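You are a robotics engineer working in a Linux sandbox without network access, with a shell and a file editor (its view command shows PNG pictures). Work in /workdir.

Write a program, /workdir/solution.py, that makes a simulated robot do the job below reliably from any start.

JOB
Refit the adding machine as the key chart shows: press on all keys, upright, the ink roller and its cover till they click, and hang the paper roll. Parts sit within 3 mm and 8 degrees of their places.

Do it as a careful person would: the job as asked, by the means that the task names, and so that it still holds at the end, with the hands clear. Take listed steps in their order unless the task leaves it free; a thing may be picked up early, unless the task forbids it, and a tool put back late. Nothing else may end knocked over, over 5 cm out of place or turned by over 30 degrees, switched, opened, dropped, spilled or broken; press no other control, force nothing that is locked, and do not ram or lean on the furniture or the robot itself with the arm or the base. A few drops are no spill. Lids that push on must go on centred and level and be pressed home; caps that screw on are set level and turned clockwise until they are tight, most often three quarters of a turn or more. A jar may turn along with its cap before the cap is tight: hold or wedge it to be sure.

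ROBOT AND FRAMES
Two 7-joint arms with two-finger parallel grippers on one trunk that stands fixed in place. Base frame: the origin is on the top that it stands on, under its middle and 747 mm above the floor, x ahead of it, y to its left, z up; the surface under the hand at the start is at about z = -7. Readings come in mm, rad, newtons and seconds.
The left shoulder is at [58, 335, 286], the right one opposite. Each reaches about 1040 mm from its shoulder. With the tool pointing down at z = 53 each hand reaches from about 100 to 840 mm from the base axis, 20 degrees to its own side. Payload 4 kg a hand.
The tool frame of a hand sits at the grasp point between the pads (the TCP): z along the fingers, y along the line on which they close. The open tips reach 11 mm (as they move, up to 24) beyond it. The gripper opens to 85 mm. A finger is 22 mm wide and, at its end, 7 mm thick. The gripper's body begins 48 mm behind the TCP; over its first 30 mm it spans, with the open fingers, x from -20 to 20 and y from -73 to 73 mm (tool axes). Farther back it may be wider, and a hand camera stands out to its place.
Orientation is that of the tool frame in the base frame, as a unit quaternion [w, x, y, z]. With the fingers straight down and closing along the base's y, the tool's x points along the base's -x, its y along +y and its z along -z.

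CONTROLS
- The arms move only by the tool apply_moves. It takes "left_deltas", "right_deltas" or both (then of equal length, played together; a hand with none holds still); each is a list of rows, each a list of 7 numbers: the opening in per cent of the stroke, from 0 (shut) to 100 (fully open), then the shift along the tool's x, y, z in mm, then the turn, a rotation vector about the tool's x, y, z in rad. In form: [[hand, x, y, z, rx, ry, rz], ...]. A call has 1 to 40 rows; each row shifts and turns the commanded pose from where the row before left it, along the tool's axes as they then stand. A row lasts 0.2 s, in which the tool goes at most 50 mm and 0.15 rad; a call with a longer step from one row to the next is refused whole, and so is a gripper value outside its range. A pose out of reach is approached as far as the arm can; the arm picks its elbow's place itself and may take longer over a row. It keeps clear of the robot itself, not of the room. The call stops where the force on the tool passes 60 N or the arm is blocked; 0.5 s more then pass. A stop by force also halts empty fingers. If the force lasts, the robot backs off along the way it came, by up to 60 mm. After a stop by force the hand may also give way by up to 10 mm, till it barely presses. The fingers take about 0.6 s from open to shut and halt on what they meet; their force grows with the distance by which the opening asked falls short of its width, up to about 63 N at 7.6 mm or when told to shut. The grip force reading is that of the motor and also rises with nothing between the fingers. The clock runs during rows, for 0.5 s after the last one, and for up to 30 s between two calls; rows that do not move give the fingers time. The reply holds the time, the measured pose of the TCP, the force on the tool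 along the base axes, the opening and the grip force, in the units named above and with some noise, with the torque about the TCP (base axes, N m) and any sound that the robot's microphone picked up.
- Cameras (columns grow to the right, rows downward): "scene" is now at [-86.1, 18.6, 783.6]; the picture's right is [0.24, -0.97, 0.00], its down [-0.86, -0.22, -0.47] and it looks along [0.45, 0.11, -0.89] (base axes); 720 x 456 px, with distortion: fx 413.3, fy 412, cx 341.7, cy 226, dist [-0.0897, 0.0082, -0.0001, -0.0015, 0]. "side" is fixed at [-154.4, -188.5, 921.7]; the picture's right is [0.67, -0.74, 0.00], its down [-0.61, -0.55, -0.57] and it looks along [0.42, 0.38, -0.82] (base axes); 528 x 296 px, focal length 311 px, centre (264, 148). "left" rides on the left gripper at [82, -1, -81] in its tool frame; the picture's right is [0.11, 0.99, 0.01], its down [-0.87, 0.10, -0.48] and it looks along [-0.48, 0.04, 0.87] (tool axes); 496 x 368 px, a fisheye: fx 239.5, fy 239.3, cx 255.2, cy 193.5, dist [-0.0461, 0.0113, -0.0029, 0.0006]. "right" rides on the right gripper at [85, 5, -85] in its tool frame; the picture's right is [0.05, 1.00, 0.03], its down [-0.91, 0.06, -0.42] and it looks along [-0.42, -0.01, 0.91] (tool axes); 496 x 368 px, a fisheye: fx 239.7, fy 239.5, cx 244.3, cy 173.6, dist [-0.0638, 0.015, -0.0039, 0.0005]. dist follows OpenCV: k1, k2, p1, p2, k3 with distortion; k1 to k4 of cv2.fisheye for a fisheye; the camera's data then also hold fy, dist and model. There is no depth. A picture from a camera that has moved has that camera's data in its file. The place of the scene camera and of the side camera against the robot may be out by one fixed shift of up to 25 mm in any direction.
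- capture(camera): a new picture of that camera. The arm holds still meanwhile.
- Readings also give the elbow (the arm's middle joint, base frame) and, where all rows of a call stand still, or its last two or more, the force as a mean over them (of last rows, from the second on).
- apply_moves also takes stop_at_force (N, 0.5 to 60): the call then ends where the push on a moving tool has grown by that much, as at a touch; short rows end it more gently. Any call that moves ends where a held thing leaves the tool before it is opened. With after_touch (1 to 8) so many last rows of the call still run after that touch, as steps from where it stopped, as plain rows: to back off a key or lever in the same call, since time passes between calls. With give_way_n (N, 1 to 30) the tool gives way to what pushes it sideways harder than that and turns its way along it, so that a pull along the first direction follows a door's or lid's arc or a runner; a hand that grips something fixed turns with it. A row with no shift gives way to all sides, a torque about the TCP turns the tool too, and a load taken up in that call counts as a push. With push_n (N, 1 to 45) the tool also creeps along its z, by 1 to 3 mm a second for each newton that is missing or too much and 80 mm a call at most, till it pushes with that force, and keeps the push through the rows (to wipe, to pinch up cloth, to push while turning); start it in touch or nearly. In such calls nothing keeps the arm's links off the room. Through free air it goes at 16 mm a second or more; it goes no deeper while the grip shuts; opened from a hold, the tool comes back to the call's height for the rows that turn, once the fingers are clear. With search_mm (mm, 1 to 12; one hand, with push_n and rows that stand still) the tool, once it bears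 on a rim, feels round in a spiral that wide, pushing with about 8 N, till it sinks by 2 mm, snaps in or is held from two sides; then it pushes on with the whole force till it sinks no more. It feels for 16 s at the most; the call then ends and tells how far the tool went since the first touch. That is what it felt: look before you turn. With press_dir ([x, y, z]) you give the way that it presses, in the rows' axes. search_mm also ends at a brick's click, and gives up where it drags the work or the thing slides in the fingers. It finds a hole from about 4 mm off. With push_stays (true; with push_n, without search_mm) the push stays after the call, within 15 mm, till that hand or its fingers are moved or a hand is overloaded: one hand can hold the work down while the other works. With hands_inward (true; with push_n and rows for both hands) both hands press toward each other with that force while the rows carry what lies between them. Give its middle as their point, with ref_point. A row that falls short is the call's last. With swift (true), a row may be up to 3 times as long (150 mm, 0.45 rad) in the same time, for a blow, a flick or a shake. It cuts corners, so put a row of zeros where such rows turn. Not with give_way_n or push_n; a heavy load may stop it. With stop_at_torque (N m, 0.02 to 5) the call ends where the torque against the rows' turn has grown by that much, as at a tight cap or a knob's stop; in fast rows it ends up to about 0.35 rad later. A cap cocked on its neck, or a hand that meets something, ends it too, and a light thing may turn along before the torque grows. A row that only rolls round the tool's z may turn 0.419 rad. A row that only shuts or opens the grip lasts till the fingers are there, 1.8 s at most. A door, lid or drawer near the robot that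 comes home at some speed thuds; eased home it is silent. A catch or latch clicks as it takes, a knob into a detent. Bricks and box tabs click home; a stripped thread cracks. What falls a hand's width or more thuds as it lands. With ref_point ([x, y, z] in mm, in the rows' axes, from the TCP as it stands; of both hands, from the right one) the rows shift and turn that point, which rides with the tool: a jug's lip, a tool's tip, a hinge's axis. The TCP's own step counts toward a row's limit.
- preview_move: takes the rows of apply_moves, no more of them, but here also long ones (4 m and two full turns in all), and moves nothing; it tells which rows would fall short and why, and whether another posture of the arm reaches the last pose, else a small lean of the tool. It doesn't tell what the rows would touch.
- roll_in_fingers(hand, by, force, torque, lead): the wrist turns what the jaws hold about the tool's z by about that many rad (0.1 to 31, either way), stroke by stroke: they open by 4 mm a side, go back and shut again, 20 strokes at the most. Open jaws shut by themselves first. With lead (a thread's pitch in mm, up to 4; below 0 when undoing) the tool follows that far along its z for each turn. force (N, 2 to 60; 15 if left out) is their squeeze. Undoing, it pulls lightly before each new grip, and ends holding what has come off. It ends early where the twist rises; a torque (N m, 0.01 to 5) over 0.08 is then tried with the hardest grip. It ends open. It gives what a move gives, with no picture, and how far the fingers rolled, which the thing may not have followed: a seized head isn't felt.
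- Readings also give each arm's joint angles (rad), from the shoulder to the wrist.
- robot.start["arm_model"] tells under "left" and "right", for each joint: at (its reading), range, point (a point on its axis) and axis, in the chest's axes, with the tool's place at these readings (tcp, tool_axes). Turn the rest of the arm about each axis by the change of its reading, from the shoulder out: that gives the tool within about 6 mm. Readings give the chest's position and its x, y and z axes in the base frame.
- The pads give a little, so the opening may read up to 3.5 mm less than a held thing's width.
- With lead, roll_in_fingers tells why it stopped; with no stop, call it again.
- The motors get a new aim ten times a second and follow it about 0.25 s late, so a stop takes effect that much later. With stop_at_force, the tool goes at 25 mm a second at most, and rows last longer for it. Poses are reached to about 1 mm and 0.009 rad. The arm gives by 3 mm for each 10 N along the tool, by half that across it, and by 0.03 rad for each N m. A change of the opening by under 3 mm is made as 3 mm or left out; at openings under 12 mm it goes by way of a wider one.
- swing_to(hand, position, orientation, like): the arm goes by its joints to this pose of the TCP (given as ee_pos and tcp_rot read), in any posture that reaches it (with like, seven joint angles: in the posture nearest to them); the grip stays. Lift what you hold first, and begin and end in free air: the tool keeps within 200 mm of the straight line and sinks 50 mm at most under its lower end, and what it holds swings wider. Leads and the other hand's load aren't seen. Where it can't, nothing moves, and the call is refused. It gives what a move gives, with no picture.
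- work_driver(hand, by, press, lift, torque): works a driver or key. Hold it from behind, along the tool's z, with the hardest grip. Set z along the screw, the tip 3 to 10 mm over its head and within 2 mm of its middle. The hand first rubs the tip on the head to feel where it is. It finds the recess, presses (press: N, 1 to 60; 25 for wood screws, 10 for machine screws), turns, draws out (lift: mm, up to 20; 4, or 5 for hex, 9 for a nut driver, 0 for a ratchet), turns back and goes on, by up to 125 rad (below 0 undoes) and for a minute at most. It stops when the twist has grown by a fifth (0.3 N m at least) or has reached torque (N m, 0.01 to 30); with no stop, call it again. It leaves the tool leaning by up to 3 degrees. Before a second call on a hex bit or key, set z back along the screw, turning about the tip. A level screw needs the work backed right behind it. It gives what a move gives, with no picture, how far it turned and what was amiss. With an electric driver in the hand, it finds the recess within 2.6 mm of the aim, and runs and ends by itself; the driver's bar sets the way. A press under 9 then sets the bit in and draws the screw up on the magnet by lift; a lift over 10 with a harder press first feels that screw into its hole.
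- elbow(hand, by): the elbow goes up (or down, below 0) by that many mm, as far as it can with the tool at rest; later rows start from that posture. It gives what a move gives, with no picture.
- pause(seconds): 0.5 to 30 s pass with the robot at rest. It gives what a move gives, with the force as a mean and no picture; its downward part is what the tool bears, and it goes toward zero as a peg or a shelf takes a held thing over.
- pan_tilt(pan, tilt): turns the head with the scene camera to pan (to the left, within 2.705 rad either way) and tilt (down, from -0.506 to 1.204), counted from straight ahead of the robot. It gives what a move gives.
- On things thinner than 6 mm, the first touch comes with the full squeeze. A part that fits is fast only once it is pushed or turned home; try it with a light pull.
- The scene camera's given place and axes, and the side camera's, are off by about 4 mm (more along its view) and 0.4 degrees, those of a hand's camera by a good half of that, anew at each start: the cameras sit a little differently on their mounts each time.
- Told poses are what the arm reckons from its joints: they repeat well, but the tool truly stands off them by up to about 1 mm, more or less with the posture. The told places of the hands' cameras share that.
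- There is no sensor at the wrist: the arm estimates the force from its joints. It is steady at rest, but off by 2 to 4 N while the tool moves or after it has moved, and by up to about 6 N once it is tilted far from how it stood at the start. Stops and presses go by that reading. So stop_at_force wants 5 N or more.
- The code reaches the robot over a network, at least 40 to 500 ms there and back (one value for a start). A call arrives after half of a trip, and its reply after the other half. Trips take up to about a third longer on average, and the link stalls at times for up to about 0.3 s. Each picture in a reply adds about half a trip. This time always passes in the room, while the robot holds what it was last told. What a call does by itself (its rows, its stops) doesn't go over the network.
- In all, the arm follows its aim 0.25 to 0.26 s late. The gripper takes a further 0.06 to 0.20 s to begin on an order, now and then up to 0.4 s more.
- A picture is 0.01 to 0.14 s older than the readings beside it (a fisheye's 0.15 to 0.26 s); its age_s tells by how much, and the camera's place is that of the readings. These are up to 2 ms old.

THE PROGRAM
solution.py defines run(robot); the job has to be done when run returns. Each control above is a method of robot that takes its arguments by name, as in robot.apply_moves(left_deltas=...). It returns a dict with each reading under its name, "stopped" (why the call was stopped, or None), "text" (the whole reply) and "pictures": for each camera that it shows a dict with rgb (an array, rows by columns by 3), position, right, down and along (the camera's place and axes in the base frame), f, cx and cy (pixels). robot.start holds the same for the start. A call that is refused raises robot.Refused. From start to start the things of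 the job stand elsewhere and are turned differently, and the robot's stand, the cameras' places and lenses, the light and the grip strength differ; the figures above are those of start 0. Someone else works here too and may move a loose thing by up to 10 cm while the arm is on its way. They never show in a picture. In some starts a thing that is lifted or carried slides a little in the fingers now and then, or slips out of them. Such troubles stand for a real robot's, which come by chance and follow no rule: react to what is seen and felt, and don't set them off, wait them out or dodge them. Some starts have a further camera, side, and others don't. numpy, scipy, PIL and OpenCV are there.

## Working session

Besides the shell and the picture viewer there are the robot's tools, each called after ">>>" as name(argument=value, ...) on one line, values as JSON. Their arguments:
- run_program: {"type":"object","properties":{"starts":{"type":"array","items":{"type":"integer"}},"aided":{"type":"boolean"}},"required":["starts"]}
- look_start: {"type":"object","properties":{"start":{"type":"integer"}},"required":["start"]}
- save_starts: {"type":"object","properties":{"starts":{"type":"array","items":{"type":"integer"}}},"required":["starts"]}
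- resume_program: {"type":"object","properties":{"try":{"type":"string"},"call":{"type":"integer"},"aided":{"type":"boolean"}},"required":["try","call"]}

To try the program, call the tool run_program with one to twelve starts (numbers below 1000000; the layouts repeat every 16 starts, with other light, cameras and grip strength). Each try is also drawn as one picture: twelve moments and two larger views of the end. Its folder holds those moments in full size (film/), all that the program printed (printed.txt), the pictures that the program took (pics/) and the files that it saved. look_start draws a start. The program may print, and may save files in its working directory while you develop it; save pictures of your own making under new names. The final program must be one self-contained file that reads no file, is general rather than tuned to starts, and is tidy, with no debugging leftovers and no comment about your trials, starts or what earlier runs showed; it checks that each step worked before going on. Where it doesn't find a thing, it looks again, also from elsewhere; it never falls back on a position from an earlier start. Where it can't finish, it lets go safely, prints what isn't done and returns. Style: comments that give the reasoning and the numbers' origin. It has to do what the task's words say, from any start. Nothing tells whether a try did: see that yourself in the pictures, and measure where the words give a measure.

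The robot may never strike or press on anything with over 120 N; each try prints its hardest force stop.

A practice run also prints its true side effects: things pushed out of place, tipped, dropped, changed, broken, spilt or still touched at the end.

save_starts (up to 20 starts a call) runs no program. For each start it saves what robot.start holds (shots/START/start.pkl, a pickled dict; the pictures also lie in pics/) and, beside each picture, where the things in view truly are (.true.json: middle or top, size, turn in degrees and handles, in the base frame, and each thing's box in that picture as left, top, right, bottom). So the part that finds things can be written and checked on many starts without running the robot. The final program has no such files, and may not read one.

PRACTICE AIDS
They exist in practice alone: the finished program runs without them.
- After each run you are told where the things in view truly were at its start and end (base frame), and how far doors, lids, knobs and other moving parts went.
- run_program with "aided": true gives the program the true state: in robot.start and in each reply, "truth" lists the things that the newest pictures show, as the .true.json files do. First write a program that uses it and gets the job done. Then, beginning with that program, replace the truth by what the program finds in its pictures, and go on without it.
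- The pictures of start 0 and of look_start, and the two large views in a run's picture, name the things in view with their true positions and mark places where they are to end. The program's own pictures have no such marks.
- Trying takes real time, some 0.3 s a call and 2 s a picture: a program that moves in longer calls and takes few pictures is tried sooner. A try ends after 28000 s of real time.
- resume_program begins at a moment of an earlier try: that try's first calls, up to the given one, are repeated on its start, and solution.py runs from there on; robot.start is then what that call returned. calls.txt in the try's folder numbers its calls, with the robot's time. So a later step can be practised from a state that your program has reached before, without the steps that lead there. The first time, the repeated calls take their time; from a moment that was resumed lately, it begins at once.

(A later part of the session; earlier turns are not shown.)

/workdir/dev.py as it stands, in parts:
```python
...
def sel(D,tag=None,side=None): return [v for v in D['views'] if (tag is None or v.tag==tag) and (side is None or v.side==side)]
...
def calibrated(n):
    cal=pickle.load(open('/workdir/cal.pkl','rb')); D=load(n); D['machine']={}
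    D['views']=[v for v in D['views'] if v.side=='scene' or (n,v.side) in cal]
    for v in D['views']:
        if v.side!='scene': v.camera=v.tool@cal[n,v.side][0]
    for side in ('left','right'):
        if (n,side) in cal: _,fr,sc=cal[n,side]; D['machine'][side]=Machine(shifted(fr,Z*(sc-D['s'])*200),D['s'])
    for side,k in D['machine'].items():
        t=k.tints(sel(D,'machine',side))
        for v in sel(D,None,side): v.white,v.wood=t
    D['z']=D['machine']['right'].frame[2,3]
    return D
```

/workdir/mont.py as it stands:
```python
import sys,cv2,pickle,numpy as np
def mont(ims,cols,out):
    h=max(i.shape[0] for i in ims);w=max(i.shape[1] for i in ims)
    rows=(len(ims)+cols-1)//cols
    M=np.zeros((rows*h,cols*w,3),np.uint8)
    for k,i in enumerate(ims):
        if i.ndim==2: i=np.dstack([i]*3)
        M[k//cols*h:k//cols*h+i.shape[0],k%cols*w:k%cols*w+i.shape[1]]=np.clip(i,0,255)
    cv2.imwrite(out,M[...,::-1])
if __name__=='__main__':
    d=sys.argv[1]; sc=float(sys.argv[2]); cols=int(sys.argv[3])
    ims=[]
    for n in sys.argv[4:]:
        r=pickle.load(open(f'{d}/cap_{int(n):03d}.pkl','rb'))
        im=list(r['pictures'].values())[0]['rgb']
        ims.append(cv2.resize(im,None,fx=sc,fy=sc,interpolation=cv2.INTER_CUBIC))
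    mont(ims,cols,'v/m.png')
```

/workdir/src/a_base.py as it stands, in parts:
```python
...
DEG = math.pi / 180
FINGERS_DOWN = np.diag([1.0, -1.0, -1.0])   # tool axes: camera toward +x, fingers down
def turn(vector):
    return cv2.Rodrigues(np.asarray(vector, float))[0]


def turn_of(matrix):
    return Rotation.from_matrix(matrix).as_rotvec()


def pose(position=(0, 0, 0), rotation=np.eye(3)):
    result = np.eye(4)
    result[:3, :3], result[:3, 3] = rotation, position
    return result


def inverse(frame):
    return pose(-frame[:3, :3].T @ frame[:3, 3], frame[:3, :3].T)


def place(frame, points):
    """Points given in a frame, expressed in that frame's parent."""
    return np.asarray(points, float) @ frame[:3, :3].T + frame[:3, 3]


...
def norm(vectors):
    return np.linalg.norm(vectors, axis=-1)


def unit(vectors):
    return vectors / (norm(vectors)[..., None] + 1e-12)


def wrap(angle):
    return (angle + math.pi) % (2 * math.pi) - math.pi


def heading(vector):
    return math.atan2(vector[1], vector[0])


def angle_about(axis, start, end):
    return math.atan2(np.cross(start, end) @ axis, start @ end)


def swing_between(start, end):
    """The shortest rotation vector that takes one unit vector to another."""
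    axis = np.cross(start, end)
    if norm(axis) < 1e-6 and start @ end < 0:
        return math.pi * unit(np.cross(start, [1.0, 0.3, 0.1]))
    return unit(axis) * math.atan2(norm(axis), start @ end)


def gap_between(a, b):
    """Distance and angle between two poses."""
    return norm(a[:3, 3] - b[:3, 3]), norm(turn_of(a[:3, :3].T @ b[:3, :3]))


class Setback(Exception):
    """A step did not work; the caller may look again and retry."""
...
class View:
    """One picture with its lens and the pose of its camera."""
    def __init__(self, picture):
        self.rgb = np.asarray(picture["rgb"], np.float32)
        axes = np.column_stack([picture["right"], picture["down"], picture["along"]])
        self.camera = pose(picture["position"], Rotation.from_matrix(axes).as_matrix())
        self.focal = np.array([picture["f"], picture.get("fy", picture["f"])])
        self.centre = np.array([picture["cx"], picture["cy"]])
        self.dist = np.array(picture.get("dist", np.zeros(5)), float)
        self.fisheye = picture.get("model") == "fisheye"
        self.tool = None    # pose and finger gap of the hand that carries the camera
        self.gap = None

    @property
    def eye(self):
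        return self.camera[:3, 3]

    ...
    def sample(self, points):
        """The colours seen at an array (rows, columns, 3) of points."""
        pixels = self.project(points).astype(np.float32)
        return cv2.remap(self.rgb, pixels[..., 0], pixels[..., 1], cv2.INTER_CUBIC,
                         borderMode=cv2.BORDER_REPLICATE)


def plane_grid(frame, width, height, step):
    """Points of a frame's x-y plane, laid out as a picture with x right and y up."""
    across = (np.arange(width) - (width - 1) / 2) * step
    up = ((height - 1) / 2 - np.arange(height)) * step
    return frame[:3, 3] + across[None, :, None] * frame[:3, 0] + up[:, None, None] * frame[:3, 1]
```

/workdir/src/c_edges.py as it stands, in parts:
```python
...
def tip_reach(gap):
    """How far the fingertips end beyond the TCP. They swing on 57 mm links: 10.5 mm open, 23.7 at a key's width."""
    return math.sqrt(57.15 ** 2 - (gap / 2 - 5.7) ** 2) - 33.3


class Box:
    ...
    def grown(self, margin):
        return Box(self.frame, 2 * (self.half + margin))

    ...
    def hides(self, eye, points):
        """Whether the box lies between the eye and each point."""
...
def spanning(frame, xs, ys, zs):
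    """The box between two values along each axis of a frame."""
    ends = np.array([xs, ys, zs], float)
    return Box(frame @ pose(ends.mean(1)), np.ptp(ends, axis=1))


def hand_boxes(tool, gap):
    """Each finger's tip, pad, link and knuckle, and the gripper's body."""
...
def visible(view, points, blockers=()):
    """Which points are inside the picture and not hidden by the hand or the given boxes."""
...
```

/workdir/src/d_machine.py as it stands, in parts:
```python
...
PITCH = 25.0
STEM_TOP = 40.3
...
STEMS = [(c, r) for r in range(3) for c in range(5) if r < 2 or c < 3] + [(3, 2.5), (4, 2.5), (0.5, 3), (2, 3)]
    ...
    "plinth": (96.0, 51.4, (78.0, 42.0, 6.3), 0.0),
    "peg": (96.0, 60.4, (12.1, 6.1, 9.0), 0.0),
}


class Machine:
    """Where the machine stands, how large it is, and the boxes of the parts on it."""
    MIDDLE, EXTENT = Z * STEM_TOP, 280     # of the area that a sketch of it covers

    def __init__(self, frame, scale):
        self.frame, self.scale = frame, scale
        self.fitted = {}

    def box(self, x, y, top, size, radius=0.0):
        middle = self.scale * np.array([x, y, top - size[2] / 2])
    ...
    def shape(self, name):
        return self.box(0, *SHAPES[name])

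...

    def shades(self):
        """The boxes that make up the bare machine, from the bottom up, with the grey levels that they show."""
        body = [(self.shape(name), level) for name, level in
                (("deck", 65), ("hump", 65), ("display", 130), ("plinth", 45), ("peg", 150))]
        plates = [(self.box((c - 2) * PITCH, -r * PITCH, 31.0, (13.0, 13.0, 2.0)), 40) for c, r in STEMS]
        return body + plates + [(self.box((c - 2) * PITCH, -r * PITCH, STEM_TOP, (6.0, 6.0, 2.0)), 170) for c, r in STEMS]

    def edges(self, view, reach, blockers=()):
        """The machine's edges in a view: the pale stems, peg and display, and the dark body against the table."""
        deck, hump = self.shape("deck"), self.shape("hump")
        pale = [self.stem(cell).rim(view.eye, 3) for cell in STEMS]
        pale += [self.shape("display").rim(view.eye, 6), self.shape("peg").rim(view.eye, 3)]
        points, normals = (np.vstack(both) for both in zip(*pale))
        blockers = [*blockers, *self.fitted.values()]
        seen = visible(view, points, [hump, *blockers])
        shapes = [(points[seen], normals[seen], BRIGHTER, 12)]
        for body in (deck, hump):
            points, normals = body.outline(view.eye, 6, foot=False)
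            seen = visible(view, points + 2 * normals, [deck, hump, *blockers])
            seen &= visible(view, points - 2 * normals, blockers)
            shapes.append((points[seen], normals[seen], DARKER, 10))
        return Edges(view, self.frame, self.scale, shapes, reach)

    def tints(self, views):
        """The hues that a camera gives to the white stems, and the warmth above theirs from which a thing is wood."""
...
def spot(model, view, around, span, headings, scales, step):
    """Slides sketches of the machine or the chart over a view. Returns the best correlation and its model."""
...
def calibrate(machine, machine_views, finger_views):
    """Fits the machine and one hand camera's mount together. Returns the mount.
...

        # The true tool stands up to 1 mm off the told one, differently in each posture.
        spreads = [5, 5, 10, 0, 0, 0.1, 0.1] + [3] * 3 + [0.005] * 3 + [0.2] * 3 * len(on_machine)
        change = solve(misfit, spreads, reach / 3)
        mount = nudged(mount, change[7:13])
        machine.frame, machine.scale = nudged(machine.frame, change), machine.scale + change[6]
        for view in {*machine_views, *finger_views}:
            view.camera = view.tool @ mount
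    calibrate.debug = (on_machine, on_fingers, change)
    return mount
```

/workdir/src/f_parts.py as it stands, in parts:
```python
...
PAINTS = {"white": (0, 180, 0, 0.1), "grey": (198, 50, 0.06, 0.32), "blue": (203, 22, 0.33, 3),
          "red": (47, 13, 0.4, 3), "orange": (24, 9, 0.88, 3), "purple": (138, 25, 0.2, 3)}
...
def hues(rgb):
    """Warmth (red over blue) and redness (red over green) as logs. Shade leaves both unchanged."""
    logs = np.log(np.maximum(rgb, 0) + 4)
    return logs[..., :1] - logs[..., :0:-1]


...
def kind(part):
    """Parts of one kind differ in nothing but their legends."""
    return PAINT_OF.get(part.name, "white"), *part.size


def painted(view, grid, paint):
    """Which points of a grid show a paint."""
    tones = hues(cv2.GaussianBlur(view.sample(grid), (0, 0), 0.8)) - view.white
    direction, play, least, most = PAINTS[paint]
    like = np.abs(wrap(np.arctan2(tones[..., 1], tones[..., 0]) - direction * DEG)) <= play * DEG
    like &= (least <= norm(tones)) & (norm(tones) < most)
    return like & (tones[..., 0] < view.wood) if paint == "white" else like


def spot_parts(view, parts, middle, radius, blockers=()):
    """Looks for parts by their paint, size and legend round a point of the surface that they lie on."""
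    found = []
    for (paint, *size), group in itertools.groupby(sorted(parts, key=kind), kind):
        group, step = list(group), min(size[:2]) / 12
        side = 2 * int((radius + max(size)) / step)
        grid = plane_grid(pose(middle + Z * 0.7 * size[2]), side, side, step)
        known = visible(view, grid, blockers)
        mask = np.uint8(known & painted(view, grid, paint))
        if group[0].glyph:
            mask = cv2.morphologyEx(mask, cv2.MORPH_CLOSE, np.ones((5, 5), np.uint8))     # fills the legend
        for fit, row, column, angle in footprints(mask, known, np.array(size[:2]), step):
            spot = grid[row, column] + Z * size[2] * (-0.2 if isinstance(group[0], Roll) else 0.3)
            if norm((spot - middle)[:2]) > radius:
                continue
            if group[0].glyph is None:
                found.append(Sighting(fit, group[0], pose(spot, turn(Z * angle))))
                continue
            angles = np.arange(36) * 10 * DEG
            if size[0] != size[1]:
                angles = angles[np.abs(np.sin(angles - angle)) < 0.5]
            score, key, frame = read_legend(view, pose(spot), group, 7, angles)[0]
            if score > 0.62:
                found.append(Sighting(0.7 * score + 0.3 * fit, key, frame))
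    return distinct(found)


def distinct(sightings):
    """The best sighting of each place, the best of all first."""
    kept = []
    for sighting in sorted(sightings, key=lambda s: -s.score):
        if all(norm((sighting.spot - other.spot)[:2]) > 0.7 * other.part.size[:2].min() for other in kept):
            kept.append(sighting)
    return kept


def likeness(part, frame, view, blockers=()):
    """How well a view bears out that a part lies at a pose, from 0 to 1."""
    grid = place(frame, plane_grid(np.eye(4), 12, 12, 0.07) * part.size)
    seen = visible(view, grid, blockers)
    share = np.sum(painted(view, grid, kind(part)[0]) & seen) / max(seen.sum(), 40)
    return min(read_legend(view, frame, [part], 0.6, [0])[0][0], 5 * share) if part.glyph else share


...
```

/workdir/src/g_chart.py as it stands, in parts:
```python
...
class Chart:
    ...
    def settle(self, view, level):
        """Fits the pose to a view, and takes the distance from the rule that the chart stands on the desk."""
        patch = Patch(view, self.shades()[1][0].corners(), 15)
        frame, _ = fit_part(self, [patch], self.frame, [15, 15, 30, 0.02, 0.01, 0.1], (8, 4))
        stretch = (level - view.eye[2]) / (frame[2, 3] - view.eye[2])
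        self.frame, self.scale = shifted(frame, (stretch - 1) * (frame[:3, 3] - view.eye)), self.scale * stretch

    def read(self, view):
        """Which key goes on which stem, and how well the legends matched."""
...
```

```bash
cd /workdir && cp -r src src_old1 && cat > src/b_arm.py <<'E'


# ----------------------------------------------------------------------------
# Arms
# ----------------------------------------------------------------------------
STROKE = 85.0
TOUCH = 8.0     # N; the force reading wanders by up to 4 N while the tool moves


class Arm:
    """One arm with its gripper and hand camera."""

    def __init__(self, robot, side):
        self.robot, self.side = robot, side
        self.reply = robot.start
        model = robot.start["arm_model"][side]
        joints = np.array(model["point"]) + robot.start["chest position"]
        self.shoulder = np.array([joints[0, 0], joints[0, 1], joints[1, 2]])
        self.upper, self.fore = norm(joints[3] - joints[1]), norm(joints[5] - joints[3])
        self.hand = norm(np.array(model["tcp"]) - model["point"][5])
        self.sense = np.sign(model["axis"][0][2])   # the arms count their twists oppositely
        self.limits = np.array(model["range"])[:, 1]
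        self.opening = STROKE
        self.clicks = 0
        self.told_mount = inverse(self.tool) @ View(self._picture()).camera
        self.mount = self.told_mount
        self.tints = None       # see Machine.tints; known once the camera is calibrated

    @property
    def tool(self):
        w, x, y, z = self.reply[self.side + "_tcp_rot"]
        return pose(self.reply[self.side + "_ee_pos"], Rotation.from_quat([x, y, z, w]).as_matrix())

    @property
    def force(self):
        return np.array(self.reply[self.side + "_contact_force"])

    @property
    def gap(self):
        return self.reply[self.side + "_finger_gap"]

    @property
    def joints(self):
        return np.array(self.reply[self.side + "_joint angles"])

    def _picture(self):
        return self.robot.capture(camera=self.side)["pictures"][self.side]

    def _take(self, reply):
        self.reply = reply
        self.clicks += any(sound in str(reply.get("heard")) for sound in ("snap", "click"))

    def rest(self, seconds=0.5):
        self._take(self.robot.pause(seconds=seconds))

    def look(self):
        view = View(self._picture())
        view.tool, view.gap, view.tints = view.camera @ inverse(self.told_mount), self.gap, self.tints
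        view.camera = view.tool @ self.mount
        return view

    def posture(self, tool):
        """The joint angles for a tool pose with the elbow straight up, or None if it is out of reach."""
        reach = tool[:3, 3] - self.hand * tool[:3, 2] - self.shoulder
        length = norm(reach)
        bend = (length ** 2 - self.upper ** 2 - self.fore ** 2) / (2 * self.upper * self.fore)
        if not math.cos(self.limits[3] - 0.02) < bend < math.cos(0.35) or norm(reach[:2]) < 150:
            return None
        normal = turn(Z * heading(reach)) @ Y
        lift = math.acos((self.upper + self.fore * bend) / length)
        upper = turn(-normal * lift) @ unit(reach)
        fore = unit(reach - self.upper * upper)
        hinge = unit(np.cross(fore, tool[:3, 2]))
        angles = np.array([self.sense * heading(reach), angle_about(normal, Z, upper), 0, math.acos(bend),
                           -self.sense * angle_about(fore, normal, hinge), angle_about(hinge, fore, tool[:3, 2]),
                           -self.sense * angle_about(tool[:3, 2], -hinge, tool[:3, 1])])
        return angles if np.all(np.abs(angles[4:]) < self.limits[4:] - 0.2) else None

    def polar(self, tool, joints):
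        """Bearing, radius, height, lean (two numbers) and roll of a pose, as seen from the shoulder.

        The roll is 0 with the camera outward, and is counted the way that the last joint has to turn.
        """
        offset = tool[:3, 3] - self.shoulder
        rotation = turn(-Z * heading(offset)) @ tool[:3, :3]
        lean = swing_between(-Z, rotation[:, 2])
        twist = self.sense * joints[6]
        roll = twist + wrap(heading(turn(-lean) @ rotation[:, 0]) - twist)
        return np.array([heading(offset), norm(offset[:2]), tool[2, 3], lean[0], lean[1], roll])

    def from_polar(self, values):
        bearing, radius, height, lean_x, lean_y, roll = values
        outward = turn(Z * bearing)
        position = self.shoulder * [1, 1, 0] + radius * outward[:, 0] + height * Z
        return pose(position, outward @ turn([lean_x, lean_y, 0]) @ turn(Z * roll) @ FINGERS_DOWN)

    def route(self, goal, height):
        """Poses that lead up to a height, round the shoulder and down to a goal."""
        start, end = self.polar(self.tool, self.joints), self.polar(goal, self.posture(goal))
        start[2], end[2] = max(height, start[2]), max(height, end[2])
        change = end - start
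        length = math.hypot(change[0] * max(start[1], end[1]), change[1], change[2])
        count = max(1, math.ceil(max(length / 42, (abs(change[0] + change[5]) + norm(change[3:5])) / 0.135)))
        return [self.from_polar(start + change * k / count) for k in range(count + 1)] + [goal]

    def rows(self, poses, step=45.0):
        """Rows for apply_moves through some poses. They count from the measured pose, so errors do not add up."""
        rows, at = [], self.tool
        for goal in poses:
            shift, rotation = goal[:3, 3] - at[:3, 3], turn_of(at[:3, :3].T @ goal[:3, :3])
            count = max(1, math.ceil(max(norm(shift) / step, norm(rotation) / 0.14)))
            for index in range(count):
                axes = at[:3, :3] @ turn(rotation * index / count)
                rows.append([100 * self.opening / STROKE, *(shift @ axes / count), *(rotation / count)])
            at = goal
        return [[float(value) for value in row] for row in rows]

    def move(self, poses, step=45.0, still=2, **options):
        """Goes through some poses and stands still for some rows. Tells whether it got there without a stop."""
        rows = self.rows(list(poses) + [poses[-1]] * still, step)
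        for first in range(0, len(rows), 40):
            self._take(self.robot.apply_moves(**{self.side + "_deltas": rows[first:first + 40]}, **options))
            if self.reply["stopped"]:
                return False
        return True

    def can_follow(self, poses):
        """Asks the robot, which also knows where the arm would meet its own body."""
        rows = self.rows(poses[::-1][::math.ceil(len(poses) / 12)][::-1], 1000)
        return len(rows) > 40 or "every row" in self.robot.preview_move(**{self.side + "_deltas": rows})["text"]

    def reach(self, goal, tolerance=2.0):
        """Moves straight to a pose through free air, and corrects what the motors leave over."""
        for _ in range(4):
            distance, angle = gap_between(self.tool, goal)
            if distance < tolerance and angle < max(0.012, tolerance / 100):
                return
            if not self.move([goal]):
                raise Setback(self.reply["stopped"])
        if gap_between(self.tool, goal)[0] > tolerance + 1.5 or gap_between(self.tool, goal)[1] > 0.05:
            raise Setback(f"the {self.side} arm fell short of a pose")

    def feel(self, goal, force=TOUCH, step=3.0):
        """Moves slowly toward a pose. Tells whether it met something on the way."""
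        return not self.move([goal], step, still=0, stop_at_force=force)

    def grip(self, opening):
        self.opening = float(np.clip(opening, 0, STROKE))
        self.move([self.tool], still=1)

    def unfold(self, goal):
        """Swings to a pose in the posture with the elbow up, which later moves then keep."""
        x, y, z, w = Rotation.from_matrix(goal[:3, :3]).as_quat().tolist()
        self._take(self.robot.swing_to(hand=self.side, position=goal[:3, 3].tolist(), orientation=[w, x, y, z],
                                       like=self.posture(goal).tolist()))
E
python - <<'E'
s=open('/workdir/src/a_base.py').read()
s=s.replace('''        self.tool = None    # pose and finger gap of the hand that carries the camera
        self.gap = None
''','''        self.tool = self.gap = self.tints = None    # of the hand that carries the camera
''')
open('/workdir/src/a_base.py','w').write(s)
s=open('/workdir/src/f_parts.py').read()
a=s.index('def painted'); b=s.index('def spot_parts')
s=s[:a]+'''def paints(view, grid):
    """For each paint, and for bare wood, which points of a grid show it."""
    white, wood = view.tints
    tones = hues(cv2.GaussianBlur(view.sample(grid), (0, 0), 0.8)) - white
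    bearing, distance = np.arctan2(tones[..., 1], tones[..., 0]), norm(tones)
    shown = {paint: (np.abs(wrap(bearing - direction * DEG)) <= play * DEG) & (least <= distance) & (distance < most)
             for paint, (direction, play, least, most) in PAINTS.items()}
    shown["wood"] = (tones[..., 0] > wood) & ~shown["red"] & ~shown["orange"]
    shown["white"] &= ~shown["wood"]
    return shown


'''+s[b:]
s=s.replace('painted(view, grid, paint)','paints(view, grid)[paint]').replace('painted(view, grid, kind(part)[0])','paints(view, grid)[kind(part)[0]]')
s=s.replace('''        if all(norm((sighting.spot - other.spot)[:2]) > 0.7 * other.part.size[:2].min() for other in kept):''','''        if all(np.any(np.abs(place(inverse(other.frame), sighting.spot))[:2] > other.part.size[:2] / 2 + 4)
               for other in kept):''')
open('/workdir/src/f_parts.py','w').write(s)
s=open('/workdir/dev.py').read().replace("v.white,v.wood=t","v.tints=t")
open('/workdir/dev.py','w').write(s)
s=open('/workdir/src/d_machine.py').read()
s=s.replace('''    "peg": (96.0, 60.4, (12.1, 6.1, 9.0), 0.0),
''','''    "peg": (96.0, 60.4, (12.1, 6.1, 9.0), 0.0),
    "forks": (159.5, 82.0, (72.0, 28.0, 50.0), 0.0),
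''')
s=s.replace('''        self.fitted = {}
''','''        self.fitted = {}        # part: its pose in the machine's frame
''')
s=s.replace("the boxes of the parts on it","which parts are on it")
s=s.replace('''    def shades(self):
        """The boxes that make up the bare machine,''','''    def part_boxes(self):
        return [part.box(self.frame @ seat) for part, seat in self.fitted.items()]

    def shades(self):
        """The boxes that make up the machine,''')
s=s.replace('''        return body + plates + [(self.box((c - 2) * PITCH, -r * PITCH, STEM_TOP, (6.0, 6.0, 2.0)), 170) for c, r in STEMS]
''','''        stems = [(self.box((c - 2) * PITCH, -r * PITCH, STEM_TOP, (6.0, 6.0, 2.0)), 170) for c, r in STEMS]
        return body + plates + stems + [(box, 150) for box in self.part_boxes()]
''')
s=s.replace("*self.fitted.values()]","*self.part_boxes()]")
s=s.replace("    calibrate.debug = (on_machine, on_fingers, change)\n","    calibrate.debug = (on_machine, on_fingers, change)  #DEV\n")
open('/workdir/src/d_machine.py','w').write(s)
import re
for f in ('f_parts','g_chart'):
    s=open(f'/workdir/src/{f}.py').read(); s=re.sub(r'(.*\.debug.*)\n',r'\1  #DEV\n',s); open(f'/workdir/src/{f}.py','w').write(s)
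E
cat > src/h_desk.py <<'E'


# ----------------------------------------------------------------------------
# The desk, and how much room a hand has on it
# ----------------------------------------------------------------------------
@functools.lru_cache(maxsize=None)
def hand_points(gap):
    """Points all over a hand, in its tool frame, and the distance that each should keep from things."""
    tool = np.eye(4)
    boxes = hand_boxes(tool, gap) + [spanning(tool, (-40, 40), (-42, 42), (-330, -78)),      # wrist
                                     spanning(tool, (40, 108), (-25, 25), (-125, -72))]      # camera
    points = []
    for box in boxes:
        counts = np.clip(np.ceil(box.half / 2), 2, 6).astype(int)
        lattice = np.array(list(itertools.product(*(np.linspace(-1, 1, count) for count in counts))))
        points.append(place(box.frame, lattice[np.abs(lattice).max(1) == 1] * box.half))
    points = np.vstack(points)
    return points, np.clip((tip_reach(gap) - points[:, 2] - 20) / 8, 0, 12)


def disc(cells):
    return cv2.getStructuringElement(cv2.MORPH_ELLIPSE, (cells, cells))


class Desk:
    """What stands on the desk: the machine, the chart, the robot's own feet, and a map of everything else."""
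    STEP = 2.0
    UNSEEN, TAKEN, BARE = range(3)

    def __init__(self, machine, chart, arms):
        self.machine, self.chart = machine, chart
        self.grid = plane_grid(pose([330, 50, 0]), 400, 800, self.STEP)     # all that the hands can reach
        self.cells = np.full(self.grid.shape[:2], self.UNSEEN, np.uint8)
        self.warmth = np.zeros(self.grid.shape[:2], np.float32)
        base = np.eye(4)
        self.feet = [pose(arm.shoulder * [1, 1, 0]) for arm in arms]
        self.robot = [spanning(base, (-100, 75), (-55, 55), (-20, 110)),        # the head's mast and its foot
                      spanning(base, (-100, 50), (-35, 35), (0, 900))]
        self.robot += [spanning(foot, (-42, 42), (-42, 42), (-20, 350)) for foot in self.feet]
        self.walls = []

    @property
    def level(self):
        return self.machine.frame[2, 3]

    def solids(self):
        """The boxes of all that is known to stand in a hand's or a camera's way."""
        boxes = [self.machine.shape(name) for name in ("deck", "hump", "plinth", "forks")]
        return boxes + [self.chart.shades()[0][0].grown(4), *self.robot, *self.walls]

    def index(self, points):
        offset = (np.asarray(points)[..., :2] - self.grid[0, 0, :2]) / self.STEP
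        return np.array([-offset[..., 1], offset[..., 0]])

    def note(self, view, afresh=0.0):
        """Enters a view in the map. Wood that was once seen bare counts as bare, except within afresh of the camera."""
        spread = 1.5 * (view.eye[2] - self.level)
        window = tuple(slice(max(0, int(middle - spread / self.STEP)), int(middle + spread / self.STEP))
                       for middle in self.index(view.eye))
        grid, cells = self.grid[window] + Z * (self.level + 4), self.cells[window]
        colours, away = view.sample(grid), norm((grid - view.eye)[..., :2])
        known = visible(view, grid, self.solids()) & (away < spread)
        wood = paints(view, grid)["wood"]
        known &= wood | (colours[..., 0] < 245)     # overexposed wood looks white
        cells[known & (away < afresh)] = self.UNSEEN
        cells[known] = np.maximum(cells, np.where(wood, self.BARE, self.TAKEN))[known]
        self.warmth[window][known & wood] = (hues(colours) - view.tints[0])[known & wood][:, 0]

    def find_walls(self):
        """Follows the desk's left and right edges. A wall may stand beyond either."""
        large = cv2.morphologyEx(np.uint8(self.cells == self.TAKEN), cv2.MORPH_OPEN, disc(21))
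        edge = self.grid[(self.cells == self.BARE) & (cv2.dilate(large, disc(3)) > 0)]
        bare = self.grid[::5, ::5][self.cells[::5, ::5] == self.BARE]
        self.walls = []
        for side in (-1, 1):
            best = (60, None)       # an edge has to show for 120 mm
            for angle in (90 * side + np.arange(-20, 21)) * DEG:
                outward = turn(Z * angle)
                counts = np.convolve(np.histogram(edge @ outward[:, 0], np.arange(400, 900, 2))[0], np.ones(5), "same")
                distance = 401 + 2 * counts.argmax()
                if counts.max() > best[0] and np.mean(bare @ outward[:, 0] > distance + 10) < 0.003:
                    best = (counts.max(), spanning(pose(rotation=outward), (distance, 2000), (-2000, 2000), (0, 2000)))
            self.walls += [best[1]] if best[1] else []

    def distances(self, mask):
        """How far each cell lies outside a mask, below 0 inside it."""
        mask = np.uint8(mask)
        return self.STEP * (cv2.distanceTransform(1 - mask, cv2.DIST_L2, 5) - cv2.distanceTransform(mask, cv2.DIST_L2, 5))

    def relief(self, spared=None, eye=None):
        """Heights and distance maps of the things on the map, leaving out what a box covered as seen from an eye.

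        Small things are no higher than a key on a board (25 mm), large ones no higher than the roll (60 mm).
        """
        taken = self.cells == self.TAKEN
        if spared:
            points = self.grid[taken] + Z * (self.level + 4)
            taken[taken] = ~(spared.hides(eye, points) | spared.hides(spared.frame[:3, 3] + 2000 * Z, points))
        small = cv2.morphologyEx(np.uint8(taken), cv2.MORPH_OPEN, disc(3))
        large = small.copy()
        for foot in self.feet:      # the arms stand on flat plates
            large[np.abs(self.grid - foot[:3, 3]).max(-1) < 75] = 0
        large = cv2.morphologyEx(large, cv2.MORPH_OPEN, disc(21))
        large = cv2.dilate(large, disc(9)) & small      # gives the corners back
        return [(25, self.distances(small)), (60, self.distances(large))]

    def room(self, tool, gap, relief=(), boxes=()):
        """How far a hand stays from everything."""
        points, keep = hand_points(round(gap))
        points = place(tool, points)
        heights = points[:, 2] - self.level
        distances = [box.distance(points) for box in (*self.solids(), *boxes)]
        for height, spread in relief:
            aside = map_coordinates(spread, self.index(points), order=1, mode="nearest")
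            distances.append(np.maximum(aside, heights - height))
        return np.min(np.array(distances) - keep)

    def free_spots(self, radius):
        """Places with nothing but even, bare wood within a radius."""
        bare = self.cells == self.BARE
        warmth = cv2.medianBlur(self.warmth, 5)
        edges = cv2.morphologyEx(warmth, cv2.MORPH_GRADIENT, disc(5)) > 0.09       # where a board ends
        free = self.distances(~bare | edges) > radius
        return self.grid[::5, ::5][free[::5, ::5]] + Z * self.level
E
cat > t23.py <<'E'
from dev import *
ims=[]
class A: pass
arms=[A(),A()]; arms[0].shoulder=np.array([58,335,286.]); arms[1].shoulder=np.array([58,-335,286.])
for n in (3,9,12,13):
    D=calibrated(n); v=sel(D,'scene')[0]
    sc,c=spot(Chart,v,np.array([540,200,D['z']]),170,np.arange(-110,-69,5)*DEG,(.92,1,1.08),4.0); c.settle(v,D['z'])
    d=Desk(D['machine']['right'],c,arms); t=time.time()
    for v in sel(D,'survey')+sel(D,'machine'): d.note(v)
    t1=time.time(); d.find_walls(); t2=time.time(); R=d.relief(); t3=time.time(); d.room(v.tool,30,R); t4=time.time(); d.room(v.tool,30,R)
    print(n,t1-t,t2-t1,t3-t2,time.time()-t4,len(hand_points(30)[0]),len(d.walls))
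    im=np.array([[60,60,60],[255,255,255],[200,160,100]],np.uint8)[d.cells]; im[R[0][1]<0]=0,0,255; im[R[1][1]<0]=255,0,0
    for b in d.solids(): im[np.abs(b.distance(d.grid+Z*(d.level+20)))<2]=0,255,255
    i=d.index(d.free_spots(40)).round().astype(int); im[i[0],i[1]]=0
    ims.append(np.rot90(im))
mont(ims,2,'v/m.png')
E
python t23.py
```

```text
Traceback (most recent call last):
  File "/workdir/t23.py", line 1, in <module>
    from dev import *
  File "/workdir/dev.py", line 2, in <module>
    for _f in sorted(glob.glob('/workdir/src/*.py')): exec(compile(open(_f).read(),_f,'exec'))
                                                      ~~~~^^^^^^^^^^^^^^^^^^^^^^^^^^^^^^^^^^^^
  File "/workdir/src/h_desk.py", line 6, in <module>
    @functools.lru_cache(maxsize=None)
     ^^^^^^^^^
NameError: name 'functools' is not defined. Did you forget to import 'functools'?
```

View /workdir/v/m.png

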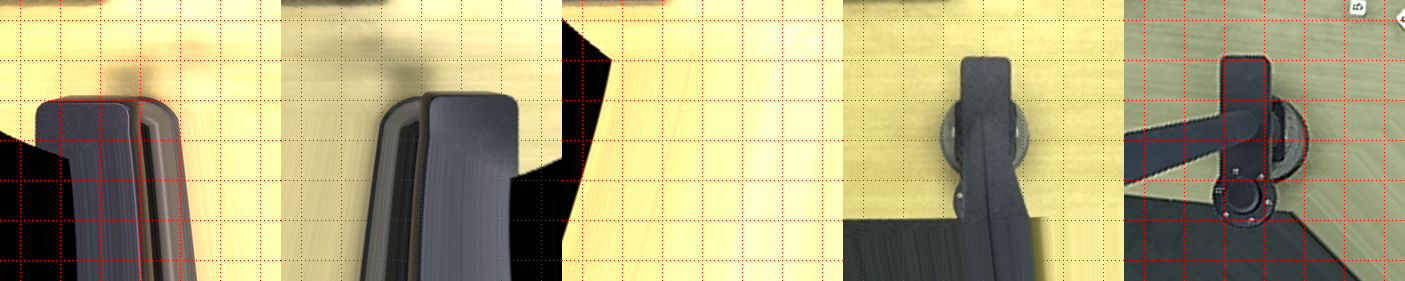

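```bash
cd /workdir && sed -i '1i import functools' src/a_base.py && python t23.py
```

```text
3 4.986853837966919 0.007883787155151367 0.04937434196472168 0.00177001953125 1216 1
9 4.606945037841797 0.0072269439697265625 0.03833723068237305 0.001718759536743164 1216 2
12 4.0683815479278564 0.006836414337158203 0.03582620620727539 0.0017082691192626953 1216 1
13 4.510650873184204 0.006741046905517578 0.035694122314453125 0.0016751289367675781 1216 1
```

View /workdir/v/m.png

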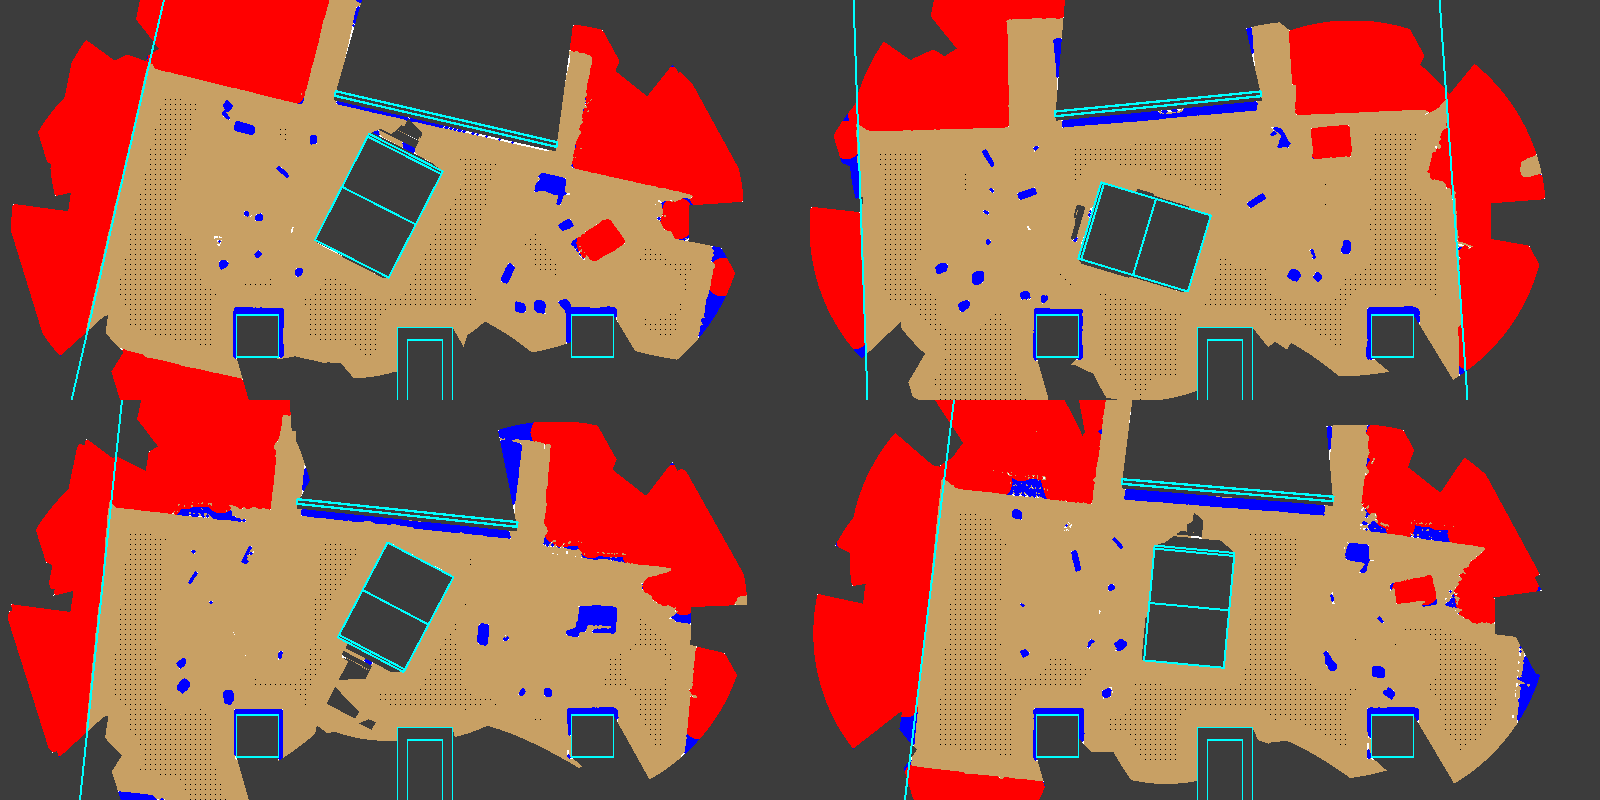

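```bash
cd /workdir && python - <<'E'
s=open('/workdir/src/h_desk.py').read()
a=s.index('    def note('); b=s.index('    def find_walls')
s=s[:a]+'''    def note(self, view, blockers=()):
        """Enters a view in the map, wherever it looks down about as steeply as the best view before it."""
        away = norm((self.grid - view.eye)[..., :2])
        cells = np.argwhere(away < np.minimum(self.seen_from + 30, 1.6 * (view.eye[2] - self.level)))
        window = tuple(slice(low, high + 1) for low, high in zip(cells.min(0), cells.max(0)))
        grid = self.grid[window] + Z * (self.level + self.HEIGHT)
        colours, wood = view.sample(grid), paints(view, grid)["wood"]
        new = np.zeros_like(wood)
        new[tuple((cells - cells.min(0)).T)] = True
        new &= wood | (colours[..., 0] < 245)       # overexposed wood looks white
        new[new] = visible(view, grid[new], [*self.solids(), *blockers])
        self.cells[window][new] = np.where(wood[new], self.BARE, self.TAKEN)
        self.warmth[window][new] = (hues(colours[new]) - view.tints[0])[:, 0]
        self.seen_from[window][new] = away[window][new]

'''+s[b:]
s=s.replace("    STEP = 2.0\n","    STEP, HEIGHT = 2.0, 12.0        # the map's cells, and its plane, which cuts through the keys\n")
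s=s.replace("        base = np.eye(4)\n","        self.seen_from = np.full(self.grid.shape[:2], np.inf)\n        base = np.eye(4)\n")
s=s.replace("(self.level + 4)","(self.level + self.HEIGHT)")
s=s.replace("*self.robot, *self.walls]","*self.robot]").replace("(*self.solids(), *boxes)","(*self.solids(), *self.walls, *boxes)")
open('/workdir/src/h_desk.py','w').write(s)
E
python t23.py; python - <<'E'
import cv2; im=cv2.imread('/workdir/v/m.png'); cv2.imwrite('/workdir/v/m.png',im[400:])
E
```

```text
3 2.896401882171631 0.007339000701904297 0.039222002029418945 0.0016160011291503906 1216 1
9 2.92086124420166 0.007091522216796875 0.0373530387878418 0.0015339851379394531 1216 1
12 2.555290937423706 0.006923198699951172 0.034379005432128906 0.0016345977783203125 1216 2
13 2.7877037525177 0.006612300872802734 0.03474926948547363 0.0015976428985595703 1216 1
```

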